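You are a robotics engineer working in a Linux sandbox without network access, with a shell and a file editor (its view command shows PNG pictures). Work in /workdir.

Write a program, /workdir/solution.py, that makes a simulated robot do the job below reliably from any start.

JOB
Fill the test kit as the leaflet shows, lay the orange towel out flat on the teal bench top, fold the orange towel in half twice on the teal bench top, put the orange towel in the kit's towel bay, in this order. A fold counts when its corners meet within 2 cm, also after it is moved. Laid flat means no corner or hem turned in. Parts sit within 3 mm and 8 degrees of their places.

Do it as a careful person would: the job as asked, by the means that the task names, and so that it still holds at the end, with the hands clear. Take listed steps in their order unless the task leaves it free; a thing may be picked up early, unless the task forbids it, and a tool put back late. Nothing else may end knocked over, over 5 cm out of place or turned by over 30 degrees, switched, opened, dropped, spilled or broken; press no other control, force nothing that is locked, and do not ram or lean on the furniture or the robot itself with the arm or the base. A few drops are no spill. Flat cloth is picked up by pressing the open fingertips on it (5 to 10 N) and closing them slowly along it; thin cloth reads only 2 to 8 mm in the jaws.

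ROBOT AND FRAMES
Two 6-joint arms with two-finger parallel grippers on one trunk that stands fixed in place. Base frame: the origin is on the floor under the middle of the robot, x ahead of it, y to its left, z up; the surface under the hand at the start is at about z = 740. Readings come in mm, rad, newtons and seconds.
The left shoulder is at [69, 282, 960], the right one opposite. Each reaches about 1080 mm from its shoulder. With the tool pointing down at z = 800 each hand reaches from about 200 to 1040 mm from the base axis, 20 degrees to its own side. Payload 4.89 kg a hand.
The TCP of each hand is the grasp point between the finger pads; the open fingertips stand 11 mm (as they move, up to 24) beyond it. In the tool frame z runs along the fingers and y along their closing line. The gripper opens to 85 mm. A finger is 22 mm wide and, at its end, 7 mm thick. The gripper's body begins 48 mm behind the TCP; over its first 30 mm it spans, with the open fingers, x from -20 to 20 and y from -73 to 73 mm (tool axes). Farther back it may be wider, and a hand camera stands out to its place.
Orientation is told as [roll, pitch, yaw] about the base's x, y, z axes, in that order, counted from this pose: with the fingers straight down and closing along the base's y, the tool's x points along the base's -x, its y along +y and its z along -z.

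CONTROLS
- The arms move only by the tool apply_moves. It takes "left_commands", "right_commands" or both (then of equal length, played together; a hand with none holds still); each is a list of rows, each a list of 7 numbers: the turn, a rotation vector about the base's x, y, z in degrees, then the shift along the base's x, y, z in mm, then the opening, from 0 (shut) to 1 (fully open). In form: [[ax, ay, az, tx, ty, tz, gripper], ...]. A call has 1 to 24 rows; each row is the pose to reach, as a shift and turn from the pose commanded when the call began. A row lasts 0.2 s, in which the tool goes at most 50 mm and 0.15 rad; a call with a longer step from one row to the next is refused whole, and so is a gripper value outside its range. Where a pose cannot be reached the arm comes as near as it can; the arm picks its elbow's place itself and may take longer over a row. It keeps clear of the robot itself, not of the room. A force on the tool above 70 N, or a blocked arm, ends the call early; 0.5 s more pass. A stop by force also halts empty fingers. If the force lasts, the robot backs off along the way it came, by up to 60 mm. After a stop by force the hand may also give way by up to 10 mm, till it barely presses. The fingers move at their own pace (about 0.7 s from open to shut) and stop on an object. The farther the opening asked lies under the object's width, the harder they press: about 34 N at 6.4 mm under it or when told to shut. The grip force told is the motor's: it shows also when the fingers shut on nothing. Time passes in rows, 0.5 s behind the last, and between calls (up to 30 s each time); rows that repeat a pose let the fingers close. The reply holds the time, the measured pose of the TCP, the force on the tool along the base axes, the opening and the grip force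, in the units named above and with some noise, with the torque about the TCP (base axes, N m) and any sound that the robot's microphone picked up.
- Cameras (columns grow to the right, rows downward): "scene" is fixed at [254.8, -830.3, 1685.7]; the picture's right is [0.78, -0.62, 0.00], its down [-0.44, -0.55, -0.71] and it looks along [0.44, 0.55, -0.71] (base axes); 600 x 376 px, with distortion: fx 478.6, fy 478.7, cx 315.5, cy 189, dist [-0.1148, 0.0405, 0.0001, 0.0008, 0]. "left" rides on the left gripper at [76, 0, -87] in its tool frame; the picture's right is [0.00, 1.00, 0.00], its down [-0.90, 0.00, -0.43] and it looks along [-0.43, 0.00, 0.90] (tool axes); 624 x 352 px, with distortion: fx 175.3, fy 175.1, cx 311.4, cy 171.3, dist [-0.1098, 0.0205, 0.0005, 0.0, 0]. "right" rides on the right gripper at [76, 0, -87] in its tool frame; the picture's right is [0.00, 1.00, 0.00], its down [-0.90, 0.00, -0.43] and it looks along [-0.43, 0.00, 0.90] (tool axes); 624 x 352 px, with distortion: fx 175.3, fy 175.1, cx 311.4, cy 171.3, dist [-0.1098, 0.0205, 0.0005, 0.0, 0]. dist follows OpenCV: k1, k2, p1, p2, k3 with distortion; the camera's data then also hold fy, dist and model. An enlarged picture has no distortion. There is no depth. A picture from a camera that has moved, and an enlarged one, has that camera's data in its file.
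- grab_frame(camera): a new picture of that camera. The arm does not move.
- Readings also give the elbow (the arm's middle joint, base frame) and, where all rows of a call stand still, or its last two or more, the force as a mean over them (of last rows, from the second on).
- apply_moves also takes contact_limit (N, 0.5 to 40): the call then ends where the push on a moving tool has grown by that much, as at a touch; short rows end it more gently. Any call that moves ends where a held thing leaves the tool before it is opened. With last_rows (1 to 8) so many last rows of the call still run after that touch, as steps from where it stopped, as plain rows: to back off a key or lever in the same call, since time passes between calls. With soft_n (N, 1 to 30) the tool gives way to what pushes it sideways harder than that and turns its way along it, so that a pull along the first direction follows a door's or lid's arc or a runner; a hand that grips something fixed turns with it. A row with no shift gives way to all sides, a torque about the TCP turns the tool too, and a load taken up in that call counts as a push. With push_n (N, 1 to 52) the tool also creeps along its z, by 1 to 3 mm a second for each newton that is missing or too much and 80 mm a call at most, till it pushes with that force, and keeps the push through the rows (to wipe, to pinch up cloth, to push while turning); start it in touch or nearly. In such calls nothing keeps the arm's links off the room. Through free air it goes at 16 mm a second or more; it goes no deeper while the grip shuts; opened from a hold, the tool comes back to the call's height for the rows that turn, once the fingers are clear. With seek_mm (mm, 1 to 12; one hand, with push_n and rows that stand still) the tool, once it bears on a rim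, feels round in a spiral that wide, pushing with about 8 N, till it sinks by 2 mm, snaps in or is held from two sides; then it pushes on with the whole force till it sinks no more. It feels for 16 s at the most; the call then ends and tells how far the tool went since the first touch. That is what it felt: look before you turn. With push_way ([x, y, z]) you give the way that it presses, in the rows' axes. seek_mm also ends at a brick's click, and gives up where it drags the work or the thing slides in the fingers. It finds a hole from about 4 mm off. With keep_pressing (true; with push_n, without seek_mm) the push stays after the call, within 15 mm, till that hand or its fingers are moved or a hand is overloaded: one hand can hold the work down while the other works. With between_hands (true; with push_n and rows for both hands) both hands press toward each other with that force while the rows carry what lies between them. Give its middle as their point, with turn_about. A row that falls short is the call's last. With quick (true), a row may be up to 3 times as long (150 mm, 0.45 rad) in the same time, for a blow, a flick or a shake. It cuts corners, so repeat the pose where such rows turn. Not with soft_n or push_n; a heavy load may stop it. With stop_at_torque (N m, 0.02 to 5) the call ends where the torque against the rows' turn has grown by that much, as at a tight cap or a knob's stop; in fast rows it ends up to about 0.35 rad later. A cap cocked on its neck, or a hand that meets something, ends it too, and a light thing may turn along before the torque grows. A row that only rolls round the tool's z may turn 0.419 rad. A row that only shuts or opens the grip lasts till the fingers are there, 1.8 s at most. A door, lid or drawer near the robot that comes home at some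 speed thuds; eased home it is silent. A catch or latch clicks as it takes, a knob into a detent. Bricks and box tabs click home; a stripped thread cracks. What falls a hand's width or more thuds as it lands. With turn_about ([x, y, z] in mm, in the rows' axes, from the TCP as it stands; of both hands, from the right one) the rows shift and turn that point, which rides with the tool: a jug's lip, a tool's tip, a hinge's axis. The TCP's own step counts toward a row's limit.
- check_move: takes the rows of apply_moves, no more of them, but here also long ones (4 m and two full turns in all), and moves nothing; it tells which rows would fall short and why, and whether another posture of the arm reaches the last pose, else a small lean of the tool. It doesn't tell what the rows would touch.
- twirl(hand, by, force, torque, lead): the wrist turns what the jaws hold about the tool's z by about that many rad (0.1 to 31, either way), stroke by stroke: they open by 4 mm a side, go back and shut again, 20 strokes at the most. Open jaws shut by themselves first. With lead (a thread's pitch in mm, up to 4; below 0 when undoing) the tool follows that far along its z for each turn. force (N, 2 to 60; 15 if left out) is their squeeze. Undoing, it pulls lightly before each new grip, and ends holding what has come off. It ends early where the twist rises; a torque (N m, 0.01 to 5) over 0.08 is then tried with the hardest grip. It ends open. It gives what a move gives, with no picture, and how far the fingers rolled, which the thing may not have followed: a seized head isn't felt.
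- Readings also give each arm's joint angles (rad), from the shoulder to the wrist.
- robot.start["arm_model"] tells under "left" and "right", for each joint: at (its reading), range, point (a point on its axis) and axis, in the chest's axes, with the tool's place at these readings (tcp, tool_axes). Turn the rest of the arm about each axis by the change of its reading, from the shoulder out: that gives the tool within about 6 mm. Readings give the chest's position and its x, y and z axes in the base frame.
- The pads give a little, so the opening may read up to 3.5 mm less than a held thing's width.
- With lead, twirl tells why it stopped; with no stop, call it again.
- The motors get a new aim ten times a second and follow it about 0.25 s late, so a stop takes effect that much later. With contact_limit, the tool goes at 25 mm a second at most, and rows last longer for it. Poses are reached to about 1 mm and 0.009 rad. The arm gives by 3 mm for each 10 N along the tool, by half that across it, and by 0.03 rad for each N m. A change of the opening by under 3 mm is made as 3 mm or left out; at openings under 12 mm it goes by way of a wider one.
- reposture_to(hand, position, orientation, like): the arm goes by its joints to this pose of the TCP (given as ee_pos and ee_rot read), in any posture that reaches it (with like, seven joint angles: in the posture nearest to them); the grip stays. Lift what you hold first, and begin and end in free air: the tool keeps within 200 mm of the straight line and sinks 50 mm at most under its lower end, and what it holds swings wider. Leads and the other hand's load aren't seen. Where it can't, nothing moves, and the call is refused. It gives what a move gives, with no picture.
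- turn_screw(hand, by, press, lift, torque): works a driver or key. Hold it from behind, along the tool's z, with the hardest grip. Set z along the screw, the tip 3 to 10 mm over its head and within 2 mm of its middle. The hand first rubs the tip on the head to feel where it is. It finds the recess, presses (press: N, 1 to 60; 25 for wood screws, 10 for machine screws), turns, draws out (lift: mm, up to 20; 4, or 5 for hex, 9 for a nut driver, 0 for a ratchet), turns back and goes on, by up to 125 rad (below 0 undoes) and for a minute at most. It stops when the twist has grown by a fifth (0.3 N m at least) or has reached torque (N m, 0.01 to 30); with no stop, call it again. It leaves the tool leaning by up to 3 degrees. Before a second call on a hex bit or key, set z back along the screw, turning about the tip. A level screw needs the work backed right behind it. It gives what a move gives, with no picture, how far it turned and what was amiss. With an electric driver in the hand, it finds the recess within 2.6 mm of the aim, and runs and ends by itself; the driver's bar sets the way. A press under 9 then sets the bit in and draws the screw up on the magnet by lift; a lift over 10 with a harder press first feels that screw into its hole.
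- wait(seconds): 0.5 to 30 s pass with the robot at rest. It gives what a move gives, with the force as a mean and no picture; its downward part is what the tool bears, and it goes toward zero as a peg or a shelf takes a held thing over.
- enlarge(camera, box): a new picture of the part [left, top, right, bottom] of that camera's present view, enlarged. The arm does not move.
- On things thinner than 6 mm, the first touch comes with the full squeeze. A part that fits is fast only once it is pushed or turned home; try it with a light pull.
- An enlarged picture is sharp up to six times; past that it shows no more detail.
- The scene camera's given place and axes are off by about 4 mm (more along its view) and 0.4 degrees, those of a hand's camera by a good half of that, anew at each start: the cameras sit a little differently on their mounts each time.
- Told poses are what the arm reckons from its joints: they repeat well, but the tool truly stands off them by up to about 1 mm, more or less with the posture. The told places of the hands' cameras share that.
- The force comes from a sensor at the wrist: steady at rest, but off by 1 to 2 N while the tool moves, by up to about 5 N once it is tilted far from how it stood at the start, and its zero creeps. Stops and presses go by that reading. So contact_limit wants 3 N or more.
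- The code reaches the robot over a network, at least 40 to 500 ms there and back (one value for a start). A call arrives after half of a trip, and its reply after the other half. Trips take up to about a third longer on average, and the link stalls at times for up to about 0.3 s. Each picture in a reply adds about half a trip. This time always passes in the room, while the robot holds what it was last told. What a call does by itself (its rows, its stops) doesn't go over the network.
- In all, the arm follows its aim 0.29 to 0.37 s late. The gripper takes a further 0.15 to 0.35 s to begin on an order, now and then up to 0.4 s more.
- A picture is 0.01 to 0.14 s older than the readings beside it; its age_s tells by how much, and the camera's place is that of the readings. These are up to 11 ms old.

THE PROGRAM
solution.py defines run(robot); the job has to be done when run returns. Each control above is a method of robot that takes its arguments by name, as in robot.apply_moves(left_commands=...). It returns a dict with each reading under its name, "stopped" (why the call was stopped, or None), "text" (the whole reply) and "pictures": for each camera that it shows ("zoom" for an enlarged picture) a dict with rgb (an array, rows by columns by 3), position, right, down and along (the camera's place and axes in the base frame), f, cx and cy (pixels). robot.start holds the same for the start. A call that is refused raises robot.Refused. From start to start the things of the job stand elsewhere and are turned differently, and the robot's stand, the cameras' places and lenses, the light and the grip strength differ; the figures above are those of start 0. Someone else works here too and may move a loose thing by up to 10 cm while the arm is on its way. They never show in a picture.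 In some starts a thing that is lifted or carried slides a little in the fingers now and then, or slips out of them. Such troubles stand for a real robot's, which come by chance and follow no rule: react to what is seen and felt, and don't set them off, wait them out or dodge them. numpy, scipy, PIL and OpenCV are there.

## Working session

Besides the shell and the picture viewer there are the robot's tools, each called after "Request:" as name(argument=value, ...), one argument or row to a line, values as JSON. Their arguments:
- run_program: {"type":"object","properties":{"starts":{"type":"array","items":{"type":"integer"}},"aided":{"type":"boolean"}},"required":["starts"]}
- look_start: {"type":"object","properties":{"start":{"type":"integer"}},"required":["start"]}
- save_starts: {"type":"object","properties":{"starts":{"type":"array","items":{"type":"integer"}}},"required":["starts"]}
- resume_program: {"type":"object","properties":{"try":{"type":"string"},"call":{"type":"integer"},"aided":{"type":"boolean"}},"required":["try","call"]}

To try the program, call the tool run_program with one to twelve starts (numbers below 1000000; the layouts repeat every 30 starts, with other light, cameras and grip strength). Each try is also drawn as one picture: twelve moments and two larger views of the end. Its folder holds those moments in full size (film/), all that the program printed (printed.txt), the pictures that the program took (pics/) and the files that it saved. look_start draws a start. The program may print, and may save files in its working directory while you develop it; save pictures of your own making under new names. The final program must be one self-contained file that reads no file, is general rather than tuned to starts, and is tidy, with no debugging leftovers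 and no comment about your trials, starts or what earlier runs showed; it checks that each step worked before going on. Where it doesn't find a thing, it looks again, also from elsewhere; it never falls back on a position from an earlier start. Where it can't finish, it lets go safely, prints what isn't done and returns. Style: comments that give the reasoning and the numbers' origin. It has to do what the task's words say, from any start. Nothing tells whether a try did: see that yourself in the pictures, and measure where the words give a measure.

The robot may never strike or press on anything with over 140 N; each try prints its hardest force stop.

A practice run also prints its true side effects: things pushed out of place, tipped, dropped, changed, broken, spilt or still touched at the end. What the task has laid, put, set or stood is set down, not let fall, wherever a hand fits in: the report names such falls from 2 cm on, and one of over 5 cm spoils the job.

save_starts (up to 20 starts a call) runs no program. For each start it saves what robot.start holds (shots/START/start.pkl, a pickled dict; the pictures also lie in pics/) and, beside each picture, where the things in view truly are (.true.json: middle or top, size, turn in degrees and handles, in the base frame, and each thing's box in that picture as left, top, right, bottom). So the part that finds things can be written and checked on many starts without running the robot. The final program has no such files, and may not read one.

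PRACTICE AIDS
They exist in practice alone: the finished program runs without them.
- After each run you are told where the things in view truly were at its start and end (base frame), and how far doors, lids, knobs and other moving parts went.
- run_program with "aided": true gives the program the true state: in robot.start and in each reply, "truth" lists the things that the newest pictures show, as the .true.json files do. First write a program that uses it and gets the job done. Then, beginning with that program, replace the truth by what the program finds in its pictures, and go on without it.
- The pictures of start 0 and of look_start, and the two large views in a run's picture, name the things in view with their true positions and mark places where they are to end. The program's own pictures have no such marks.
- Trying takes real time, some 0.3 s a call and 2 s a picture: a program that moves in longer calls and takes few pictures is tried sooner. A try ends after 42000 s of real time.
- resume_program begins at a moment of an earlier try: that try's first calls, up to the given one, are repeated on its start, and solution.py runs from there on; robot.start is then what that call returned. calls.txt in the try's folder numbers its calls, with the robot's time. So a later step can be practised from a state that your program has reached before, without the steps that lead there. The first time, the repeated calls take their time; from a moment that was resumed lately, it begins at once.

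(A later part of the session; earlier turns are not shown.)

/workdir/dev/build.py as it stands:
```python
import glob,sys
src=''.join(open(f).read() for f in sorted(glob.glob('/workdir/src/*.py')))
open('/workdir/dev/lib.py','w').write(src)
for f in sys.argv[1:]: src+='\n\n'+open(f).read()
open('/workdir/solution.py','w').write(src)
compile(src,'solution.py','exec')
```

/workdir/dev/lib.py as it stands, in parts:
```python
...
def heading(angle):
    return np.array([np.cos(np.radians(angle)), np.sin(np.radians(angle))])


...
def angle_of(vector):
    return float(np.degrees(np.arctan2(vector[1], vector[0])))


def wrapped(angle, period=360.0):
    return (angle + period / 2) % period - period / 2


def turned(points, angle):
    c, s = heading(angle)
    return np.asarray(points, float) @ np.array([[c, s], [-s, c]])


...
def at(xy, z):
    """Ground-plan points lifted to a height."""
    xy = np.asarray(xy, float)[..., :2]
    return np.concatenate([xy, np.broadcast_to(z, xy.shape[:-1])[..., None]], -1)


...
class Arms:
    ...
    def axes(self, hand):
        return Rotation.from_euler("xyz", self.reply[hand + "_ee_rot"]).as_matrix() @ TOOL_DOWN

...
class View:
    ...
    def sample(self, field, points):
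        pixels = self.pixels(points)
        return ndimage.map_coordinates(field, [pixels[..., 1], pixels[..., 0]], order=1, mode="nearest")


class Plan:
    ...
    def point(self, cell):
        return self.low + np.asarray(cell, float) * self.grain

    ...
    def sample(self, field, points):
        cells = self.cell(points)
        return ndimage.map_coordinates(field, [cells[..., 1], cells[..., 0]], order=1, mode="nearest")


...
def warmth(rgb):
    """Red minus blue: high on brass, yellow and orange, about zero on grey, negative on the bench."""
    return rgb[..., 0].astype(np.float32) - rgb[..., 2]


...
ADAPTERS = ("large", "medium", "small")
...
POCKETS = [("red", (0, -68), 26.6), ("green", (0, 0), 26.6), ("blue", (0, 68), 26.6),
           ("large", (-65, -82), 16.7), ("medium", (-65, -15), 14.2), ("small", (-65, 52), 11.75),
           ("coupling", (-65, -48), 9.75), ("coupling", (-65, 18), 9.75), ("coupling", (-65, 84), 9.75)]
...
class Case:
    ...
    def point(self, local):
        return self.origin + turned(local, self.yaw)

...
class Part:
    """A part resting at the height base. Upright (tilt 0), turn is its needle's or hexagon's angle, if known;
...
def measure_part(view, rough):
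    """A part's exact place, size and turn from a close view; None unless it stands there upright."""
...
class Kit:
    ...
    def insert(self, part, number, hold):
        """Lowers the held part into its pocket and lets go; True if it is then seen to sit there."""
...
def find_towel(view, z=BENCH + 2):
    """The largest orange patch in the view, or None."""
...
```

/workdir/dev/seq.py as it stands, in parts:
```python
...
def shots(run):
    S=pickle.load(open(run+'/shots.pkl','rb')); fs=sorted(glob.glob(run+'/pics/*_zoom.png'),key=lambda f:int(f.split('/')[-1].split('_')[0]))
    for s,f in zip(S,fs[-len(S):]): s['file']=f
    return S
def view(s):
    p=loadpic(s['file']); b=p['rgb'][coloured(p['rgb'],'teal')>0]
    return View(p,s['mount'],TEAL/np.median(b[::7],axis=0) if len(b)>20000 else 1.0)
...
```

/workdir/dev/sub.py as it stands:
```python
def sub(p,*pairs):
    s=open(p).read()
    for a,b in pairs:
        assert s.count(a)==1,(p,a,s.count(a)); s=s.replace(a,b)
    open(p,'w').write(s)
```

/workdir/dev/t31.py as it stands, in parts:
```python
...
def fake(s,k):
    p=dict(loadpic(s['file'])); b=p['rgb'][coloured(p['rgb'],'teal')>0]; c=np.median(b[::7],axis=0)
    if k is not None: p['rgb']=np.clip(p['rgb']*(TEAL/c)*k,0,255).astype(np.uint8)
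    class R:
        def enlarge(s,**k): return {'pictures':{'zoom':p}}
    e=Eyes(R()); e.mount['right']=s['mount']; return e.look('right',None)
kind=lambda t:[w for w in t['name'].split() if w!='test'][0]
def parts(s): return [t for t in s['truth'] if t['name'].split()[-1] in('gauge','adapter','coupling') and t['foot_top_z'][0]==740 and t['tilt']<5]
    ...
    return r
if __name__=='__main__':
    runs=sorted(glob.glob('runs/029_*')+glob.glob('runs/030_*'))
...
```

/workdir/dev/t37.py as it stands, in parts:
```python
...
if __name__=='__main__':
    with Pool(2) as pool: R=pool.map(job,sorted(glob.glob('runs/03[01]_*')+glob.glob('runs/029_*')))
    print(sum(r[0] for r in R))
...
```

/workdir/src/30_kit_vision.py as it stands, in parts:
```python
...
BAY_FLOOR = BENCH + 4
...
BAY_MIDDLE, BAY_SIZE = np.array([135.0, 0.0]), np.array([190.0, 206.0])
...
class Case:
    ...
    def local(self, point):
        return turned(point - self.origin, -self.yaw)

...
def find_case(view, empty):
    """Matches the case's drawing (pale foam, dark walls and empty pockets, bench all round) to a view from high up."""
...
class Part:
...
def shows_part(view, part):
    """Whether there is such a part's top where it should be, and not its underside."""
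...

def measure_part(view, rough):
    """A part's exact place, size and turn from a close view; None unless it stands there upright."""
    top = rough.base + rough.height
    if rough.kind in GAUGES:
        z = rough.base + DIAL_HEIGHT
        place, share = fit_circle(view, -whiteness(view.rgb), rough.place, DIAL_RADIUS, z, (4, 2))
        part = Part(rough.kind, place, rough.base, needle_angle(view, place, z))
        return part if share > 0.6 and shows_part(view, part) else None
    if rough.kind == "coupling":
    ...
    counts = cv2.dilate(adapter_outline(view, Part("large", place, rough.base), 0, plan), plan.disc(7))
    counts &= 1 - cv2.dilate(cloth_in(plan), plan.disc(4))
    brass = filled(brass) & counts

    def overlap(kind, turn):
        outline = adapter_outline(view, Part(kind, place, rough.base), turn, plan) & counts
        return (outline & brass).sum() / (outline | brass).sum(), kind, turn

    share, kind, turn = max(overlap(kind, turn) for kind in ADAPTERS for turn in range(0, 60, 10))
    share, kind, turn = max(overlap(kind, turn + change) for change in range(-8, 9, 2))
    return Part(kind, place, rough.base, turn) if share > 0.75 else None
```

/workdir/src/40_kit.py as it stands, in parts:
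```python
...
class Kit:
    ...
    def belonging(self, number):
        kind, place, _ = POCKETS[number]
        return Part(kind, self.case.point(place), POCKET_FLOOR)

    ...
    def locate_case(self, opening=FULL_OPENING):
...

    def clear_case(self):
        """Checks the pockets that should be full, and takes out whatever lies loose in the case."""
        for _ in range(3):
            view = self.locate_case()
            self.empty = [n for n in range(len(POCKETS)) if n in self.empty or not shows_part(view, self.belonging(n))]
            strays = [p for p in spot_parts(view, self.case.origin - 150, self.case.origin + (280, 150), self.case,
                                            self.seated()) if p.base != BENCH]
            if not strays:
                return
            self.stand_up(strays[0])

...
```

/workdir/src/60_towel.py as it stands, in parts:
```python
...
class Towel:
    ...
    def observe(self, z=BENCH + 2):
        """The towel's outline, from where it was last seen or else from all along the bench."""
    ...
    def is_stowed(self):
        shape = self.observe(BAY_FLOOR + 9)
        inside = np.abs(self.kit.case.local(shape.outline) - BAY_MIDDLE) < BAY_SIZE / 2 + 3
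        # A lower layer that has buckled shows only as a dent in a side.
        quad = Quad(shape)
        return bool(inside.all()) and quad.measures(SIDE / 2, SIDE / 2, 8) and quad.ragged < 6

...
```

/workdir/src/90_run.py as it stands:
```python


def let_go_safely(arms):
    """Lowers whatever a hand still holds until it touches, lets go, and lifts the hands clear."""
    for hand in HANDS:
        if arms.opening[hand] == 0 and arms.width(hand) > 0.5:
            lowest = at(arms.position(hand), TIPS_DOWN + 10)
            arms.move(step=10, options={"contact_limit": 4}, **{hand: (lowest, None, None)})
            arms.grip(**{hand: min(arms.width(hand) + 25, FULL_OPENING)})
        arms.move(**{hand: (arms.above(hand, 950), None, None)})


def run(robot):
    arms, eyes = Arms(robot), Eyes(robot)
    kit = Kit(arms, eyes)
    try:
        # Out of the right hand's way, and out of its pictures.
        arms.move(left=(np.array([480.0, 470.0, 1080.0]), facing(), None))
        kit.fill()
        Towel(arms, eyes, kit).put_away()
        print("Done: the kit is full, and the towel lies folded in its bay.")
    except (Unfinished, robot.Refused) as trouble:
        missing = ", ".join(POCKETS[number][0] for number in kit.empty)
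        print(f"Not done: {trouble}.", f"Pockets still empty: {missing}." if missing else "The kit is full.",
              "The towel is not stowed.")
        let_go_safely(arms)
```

```bash
cd /workdir; grep -v "^  #" runs/032_start174/log.txt | cut -c1-130 | head -90; grep -n "P \|F1" -c runs/031_start62/log.txt; grep -n "second_fold\|pick_up\|slide\|take_edge" runs/031_start62/log.txt | cut -c1-160 | head
```

```text
clear_case 
locate_case 
locate_case -> View
stand_up ('green', [438.7, -397.4], None, 0, 764.0) 
examine ('green', [438.7, -397.4], None, 0, 764.0) 
examine -> [('green', [438.7, -399.0], None, 180, 764.0), 'View']
clear_spot 
clear_spot -> [[418.5, -56.7], 90]
fetch ('green', [438.7, -399.0], None, 180, 764.0) [418.5, -56.7] 90 [] 
set_aside 50.9 [418.5, -56.7] -40 24.25 
fetch -> True
examine ('green', [418.5, -56.7], None, 0, 740.0) 
examine -> [('green', [416.9, -55.9], None, 180, 740.0), 'View']
quarter_turn ('green', [416.9, -55.9], None, 180, 740.0) 90 
examine ('green', [416.9, -55.9], None, 180, 740.0) 
examine -> [('green', [418.5, -53.5], -90, 90, 740.0), 'View']
quarter_turn ('green', [418.5, -53.5], -90, 90, 740.0) 90.0 
examine ('green', [418.5, -53.5], -90, 90, 740.0) 
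examine -> [('green', [416.9, -52.7], None, 0, 740.0), 'View']
locate_case 
locate_case -> View
approach green 
survey green 
approach -> ('green', [417.1, -52.3], 258.0, 0, 740.0)
take ('green', [417.1, -52.3], 258.0, 0, 740.0) 4.0 
take -> 37.25
aim_at_pocket ('green', [417.1, -52.3], 258.0, 0, 740.0) 1 -120.0 37.25 
aim_at_pocket -> False
clear_case 
locate_case 
locate_case -> View
approach green 
survey green 
approach -> ('green', [399.4, -115.1], 256.0, 0, 740.0)
take ('green', [399.4, -115.1], 256.0, 0, 740.0) 8.0 
take -> 37.25
aim_at_pocket ('green', [399.4, -115.1], 256.0, 0, 740.0) 1 -114.0 37.25 
aim_at_pocket -> True
insert ('green', [399.4, -115.1], 256.0, 0, 740.0) 1 37.25 
insert -> True
approach blue 
approach blue 
approach -> ('blue', [476.7, -118.7], 12.0, 0, 740.0)
take ('blue', [476.7, -118.7], 12.0, 0, 740.0) -50.0 
take -> 37.25
aim_at_pocket ('blue', [476.7, -118.7], 12.0, 0, 740.0) 2 72.0 37.25 
aim_at_pocket -> True
insert ('blue', [476.7, -118.7], 12.0, 0, 740.0) 2 37.25 
insert -> True
approach large 
approach -> ('large', [333.8, -246.5], 56, 0, 740.0)
take ('large', [333.8, -246.5], 56, 0, 740.0) 50.0 
take -> 42.91
aim_at_pocket ('large', [333.8, -246.5], 56, 0, 740.0) 3 24.0 42.91 
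aim_at_pocket -> True
insert ('large', [333.8, -246.5], 56, 0, 740.0) 3 42.91 
insert -> True
approach medium 
approach -> ('medium', [358.3, -93.8], 44, 0, 740.0)
take ('medium', [358.3, -93.8], 44, 0, 740.0) 24.0 
take -> 43.08
aim_at_pocket ('medium', [358.3, -93.8], 44, 0, 740.0) 4 10.0 43.08 
aim_at_pocket -> False
clear_case 
locate_case 
locate_case -> View
approach medium 
survey medium 
stand_up ('small', [570.8, -113.9], None, 0, 740.0) 
examine ('small', [570.8, -113.9], None, 0, 740.0) 
examine -> [('small', [570.0, -113.9], None, 0, 740.0), 'View']
stand_up -> ('small', [569.8, -114.0], 14, 0, 740.0)
approach medium 
stand_up ('large', [328.8, -64.9], None, 0, 740.0) 
examine ('large', [328.8, -64.9], None, 0, 740.0) 
examine -> [('medium', [326.4, -62.5], 126, 90, 740.0), 'View']
clear_spot 
clear_spot -> [[477.9, -118.0], 115]
fetch ('medium', [326.4, -62.5], 126, 90, 740.0) [477.9, -118.0] 115 [] 
set_aside 26.8 [477.9, -118.0] -65.0 27.61 
fetch -> True
examine ('medium', [477.9, -118.0], None, 0, 740.0) 
examine -> [('medium', [477.9, -118.8], 114, 90, 740.0), 'View']
quarter_turn ('medium', [477.9, -118.8], 114, 90, 740.0) 114.0 
examine ('medium', [477.9, -118.8], 114, 90, 740.0) 
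examine -> [('medium', [474.7, -112.4], None, 0, 740.0), 'View']
approach medium 
survey medium 
approach -> ('medium', [474.7, -112.2], 28, 0, 740.0)
take ('medium', [474.7, -112.2], 28, 0, 740.0) 0.0 
0
446:second_fold ('Q', [149.0, 299.0, 148.0, 297.0], [1.0, 3.2, 5.7, 0.3], 3.5) 
447:pick_up ('Q', [149.0, 299.0, 148.0, 297.0], [1.0, 3.2, 5.7, 0.3], 3.5) 90 31.0 12.0 1.5 
448:slide ('Q', [149.0, 299.0, 148.0, 297.0], [1.0, 3.2, 5.7, 0.3], 3.5) 297.89 90 31.0 
455:slide -> True
460:take_edge ('Q', [292.0, 146.0, 291.0, 150.0], [3.2, 5.7, 0.4, 1.4], 3.8) 12.0 1.5 
467:take_edge -> [[494.6, 586.3], -269.33]
468:pick_up -> [('Q', [292.0, 146.0, 291.0, 150.0], [3.2, 5.7, 0.4, 1.4], 3.8), [494.6, 586.3], -269.33]
474:second_fold -> True
484:pick_up ('Q', [155.0, 150.0, 150.0, 151.0], [4.6, 1.9, 3.3, 2.9], 0.9) -90 34.0 -15.0 3.1 
485:slide ('Q', [155.0, 150.0, 150.0, 151.0], [4.6, 1.9, 3.3, 2.9], 0.9) 152.37 -90 34.0 
```

```bash
cd /workdir; python3 dev/build.py; cat > dev/t38.py <<'E'
import sys; sys.path.insert(0,'/workdir/dev')
from t31 import *
E={'g':[],'a':[]}; off=[]; M=[]
for run in sorted(glob.glob('runs/029_*')+glob.glob('runs/03[012]_*')):
    S=shots(run)
    s=[s for s in S if s['tag']=='locate_case'][-1]; c=[t for t in s['truth'] if t['name']=='test kit case']
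    if not c: continue
    true=Case(np.array(c[0]['centre'][:2])+turned((-71.5,0),c[0]['yaw']+90),c[0]['yaw']+90)
    for t in s['truth']:
        w=t['name'].split()[-1]
        if w in('gauge','adapter','coupling') and t['foot_top_z'][0]==752 and t['tilt']<5:
            off.append(min(np.linalg.norm(true.point(p[1])-t['centre'][:2]) for p in POCKETS if p[0]==kind(t)))
            if w!='coupling':
                e=wrapped(t['yaw']-c[0]['yaw'],360 if w=='gauge' else 60); E[w[0]].append(e)
                if abs(e)>5: print(run,t['name'],e)
    for s in S:
        if s['tag'] not in('approach','insert'): continue
        v=view(s); tcp=(v.place+v.axes[2]*160)[:2]
        for t in s['truth']:
            if t['name'].endswith('gauge') and t['tilt']<3 and np.linalg.norm(t['centre'][:2]-tcp)<25:
                q=measure_part(v,Part(kind(t),t['centre'][:2],t['foot_top_z'][0]))
                if q and q.turn is not None: M.append((s['tag']=='insert',wrapped(q.turn-t['yaw']+135)))
for k in E: print(k,len(E[k]),np.mean(E[k]).round(1),np.std(E[k]).round(1),np.abs(E[k]).max())
print('off',np.percentile(off,[50,95,100]).round(1)); M=np.array(M)
for f in (0,1): e=M[M[:,0]==f,1]; print('needle',f,len(e),e.mean().round(1),e.std().round(1),np.abs(e).max())
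E
python3 dev/t38.py
```

```text
runs/029_start135 large test adapter -6.0
runs/030_start150 small test adapter -7.0
g 103 -0.2 2.0 5.0
a 102 -0.1 2.4 7.0
off [1.1 1.8 2.7]
needle 0 119 -0.1 1.3 2.0
needle 1 105 -0.2 1.4 3.0
```

```bash
cd /workdir; cat > dev/t39.py <<'E'
"""adapter turn: error against the hexagon's angle to the view, and a finer estimator"""
import sys; sys.path.insert(0,'/workdir/dev')
from t31 import *
def finer(view,part,z):
    # radius of the brass outline along spokes on the hexagon's own plane, far side only
    field=warmth(view.rgb); away=angle_of(part.place-view.place[:2])
    best=[]
    for turn in part.turn+np.arange(-10,10.1,1):
        s=0;n=0
        for k in range(6):
            normal=turn+30+60*k
            facing_away=np.cos(np.radians(normal-away))
            zz=part.base+(12 if facing_away>0 else 0)
            u=np.linspace(-0.42,0.42,13)[:,None]*part.radius*heading(normal+90)+part.place+0.866*part.radius*heading(normal)
            ds=np.arange(-2.5,2.6,0.25)
            prof=np.array([view.sample(field,at(u+d*heading(normal),zz)).mean() for d in ds])
            s+=max(0,(prof[:-3]-prof[3:]).max())**2
        best.append((s,turn))
    return max(best)[1]
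def job(run):
    S=shots(run); out=[]
    for n,s in enumerate(S):
        if s['tag']!='approach': continue
        v=fake(s,None); tcp=(v.place+v.axes[2]*160)[:2]
        for t in parts(s):
            c=np.array(t['centre'][:2],float)
            if np.linalg.norm(c-tcp)>25 or kind(t) not in ADAPTERS: continue
            q=measure_part(v,Part(kind(t),c))
            if q: out.append((ADAPTERS.index(q.kind),wrapped(t['yaw']-angle_of(c-v.place[:2]),60),wrapped(q.turn-t['yaw'],60),wrapped(finer(v,q,0)-t['yaw'],60)))
    return out
if __name__=='__main__':
    with Pool(2) as pool: R=np.array(sum(pool.map(job,sorted(glob.glob('runs/029_*')+glob.glob('runs/03[01]_*'))),[]))
    for k in range(3): e=R[R[:,0]==k]; print(k,len(e),e[:,2].std().round(1),np.abs(e[:,2]).max(),e[:,3].std().round(1),np.abs(e[:,3]).max(),((e[:,2]+e[:,3])/2).std().round(1))
    for lo in range(-30,30,10): e=R[(R[:,1]>=lo)&(R[:,1]<lo+10)]; print(lo,len(e),e[:,2].mean().round(1),e[:,2].std().round(1),e[:,3].mean().round(1),e[:,3].std().round(1))
E
python3 dev/t39.py
```

```text
0 38 1.4 4.0 0.7 1.0 0.9
1 40 2.1 6.0 0.8 2.0 1.3
2 70 2.0 6.0 0.7 2.0 1.2
-30 23 0.6 2.5 0.3 0.9
-20 10 1.2 1.3 0.5 0.7
-10 51 0.5 1.2 -0.2 0.4
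0 21 -0.1 1.6 -0.2 0.9
10 21 -1.5 1.4 -0.3 0.6
20 22 -1.6 1.8 -0.5 0.8
```

```bash
cd /workdir; python3 - <<'E'
import sys; sys.path.insert(0,'dev')
from sub import sub
sub('src/30_kit_vision.py',
('''def measure_part(''','''def hexagon_angle(view, part):
    """Refines an adapter's turn to where the edges of its six flats are sharpest."""
    field, away = warmth(view.rgb), part.place - view.place[:2]
    strip = np.stack(np.meshgrid(0.866 * part.radius + np.arange(-2.5, 2.6, 0.25),
                                 0.42 * part.radius * np.linspace(-1, 1, 13)), -1)

    def sharpness(normal):
        # Against the bench, the far flats show their top edge and the near ones their foot.
        z = part.base + (12 if heading(normal) @ away > 0 else 0)
        profile = view.sample(field, at(part.place + turned(strip, normal), z)).mean(0)
        return max((profile[:-3] - profile[3:]).max(), 0) ** 2

    return max(part.turn + np.arange(-12, 13), key=lambda turn: sum(sharpness(turn + 30 + 60 * k) for k in range(6)))


def measure_part('''),
('''    share, kind, turn = max(overlap(kind, turn) for kind in ADAPTERS for turn in range(0, 60, 10))
    share, kind, turn = max(overlap(kind, turn + change) for change in range(-8, 9, 2))
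    return Part(kind, place, rough.base, turn) if share > 0.75 else None
''','''    share, kind, turn = max(overlap(kind, turn) for kind in ADAPTERS for turn in range(0, 60, 5))
    part = Part(kind, place, rough.base, turn)
    part.turn = hexagon_angle(view, part)
    return part if share > 0.75 else None
'''))
sub('src/40_kit.py',
('''    def clear_case(self):
        """Checks the pockets that should be full, and takes out whatever lies loose in the case."""
        for _ in range(3):
            view = self.locate_case()
            self.empty = [n for n in range(len(POCKETS)) if n in self.empty or not shows_part(view, self.belonging(n))]
''','''    def inspect(self):
        """Looks at the case anew and checks the pockets that should be full."""
        view = self.locate_case()
        self.empty = [n for n in range(len(POCKETS)) if n in self.empty or not shows_part(view, self.belonging(n))]
        return view

    def clear_case(self):
        """Takes out whatever lies loose in the case."""
        for _ in range(3):
            view = self.inspect()
'''))
sub('src/60_towel.py',
('''        shape = self.observe(BAY_FLOOR + 9)
''','''        shape = self.observe(BAY_FLOOR + 9)
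        self.kit.inspect()
'''))
sub('src/90_run.py',
('''        print("Done: the kit is full, and the towel lies folded in its bay.")
    except (Unfinished, robot.Refused) as trouble:
        missing = ", ".join(POCKETS[number][0] for number in kit.empty)
        print(f"Not done: {trouble}.", f"Pockets still empty: {missing}." if missing else "The kit is full.",
              "The towel is not stowed.")
        let_go_safely(arms)
''','''        print("The towel lies folded in its bay.")
    except (Unfinished, robot.Refused) as trouble:
        print(f"Not done: the towel is not stowed. What stopped the work: {trouble}.")
        let_go_safely(arms)
    missing = ", ".join(POCKETS[number][0] for number in kit.empty)
    print(f"Not done: these pockets of the kit are empty: {missing}." if missing else "The kit is full.")
'''))
E
python3 dev/build.py; python3 dev/t31.py real n0.55 c1.5 w1.7 n2.0; cat > dev/t40.py <<'E'
"""the final check on the real pictures of the stowed towel"""
import sys; sys.path.insert(0,'/workdir/dev')
from t31 import *
def job(run):
    S=shots(run); s=S[-1]
    c=[t for t in s['truth'] if t['name']=='test kit case']
    if s['tag']!='observe' or not c: return run,None
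    v=view(s); true=Case(np.array(c[0]['centre'][:2])+turned((-71.5,0),c[0]['yaw']+90),c[0]['yaw']+90)
    case=find_case(v,[])
    if case is None: return run,'lost'
    e0=np.linalg.norm(case.point(BAY_MIDDLE)-true.point(BAY_MIDDLE))
    red,blue=(measure_part(v,Part(POCKETS[n][0],case.point(POCKETS[n][1]),752)) for n in (0,2))
    if red and blue: case=Case((red.place + blue.place) / 2, angle_of(blue.place - red.place) - 90)
    sh=find_towel(v,753); room=(BAY_SIZE/2-np.abs(case.local(sh.outline)-BAY_MIDDLE)).min()
    return run[5:],round(e0),bool(red and blue),round(np.linalg.norm(case.point(BAY_MIDDLE)-true.point(BAY_MIDDLE))),round(room),[p[0] for p in POCKETS if not shows_part(v,Part(p[0],case.point(p[1]),752))]
if __name__=='__main__':
    with Pool(2) as pool: print(*pool.map(job,sorted(glob.glob('runs/03[01]_*'))),sep='\n')
E
python3 dev/t40.py
```

```text
real survey 216 miss {} false {} close 266 bad 0 [] err 0.83 turn 0.8/3
n0.55 survey 72 miss {} false {} close 80 bad 0 [] err 0.77 turn 0.8/1
c1.5 survey 72 miss {} false {'coupling': 24, 'small': 20, 'medium': 4} close 80 bad 0 [] err 0.79 turn 0.8/1
w1.7 survey 72 miss {} false {'coupling': 25, 'small': 19, 'medium': 6} close 80 bad 0 [] err 0.80 turn 0.8/2
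n2.0 survey 72 miss {} false {'coupling': 24, 'small': 19, 'medium': 5} close 80 bad 0 [] err 0.82 turn 0.9/2
('030_start150', 2, True, 1, 14, [])
('runs/030_start151', None)
('030_start155', 2, True, 2, 13, [])
('030_start156', 2, True, 2, 14, [])
('030_start157', 3, True, 3, 17, [])
('030_start158', 4, True, 1, 15, [])
('030_start159', 3, True, 2, 14, [])
('030_start160', 3, True, 3, 17, [])
('030_start164', 2, True, 0, 17, [])
('030_start168', 3, True, 2, 16, [])
('030_start170', 1, True, 1, 16, [])
('030_start171', 5, True, 3, 18, [])
('031_start122', 3, True, 3, 18, [])
('031_start151', 2, True, 1, 17, [])
('031_start159', 2, True, 2, 14, [])
('031_start172', 3, True, 1, 16, [])
('031_start173', 2, True, 1, 15, [])
('runs/031_start174', None)
('031_start175', 3, True, 1, 15, [])
('031_start176', 2, True, 2, 17, [])
('031_start178', 4, True, 1, 17, [])
('031_start179', 4, True, 1, 9, [])
('runs/031_start51', None)
('031_start62', 2, True, 3, 16, [])
```

```bash
cd /workdir; python3 dev/build.py; awk 'length>120 {print FNR": "length}' solution.py; python3 dev/mock2.py | tail -3; cp solution.py dev/solution_033.py
```

```text
The towel lies folded in its bay.
Not done: these pockets of the kit are empty: red, green, blue, large, medium, small, coupling, coupling, coupling.
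mock time 147 state 5
```

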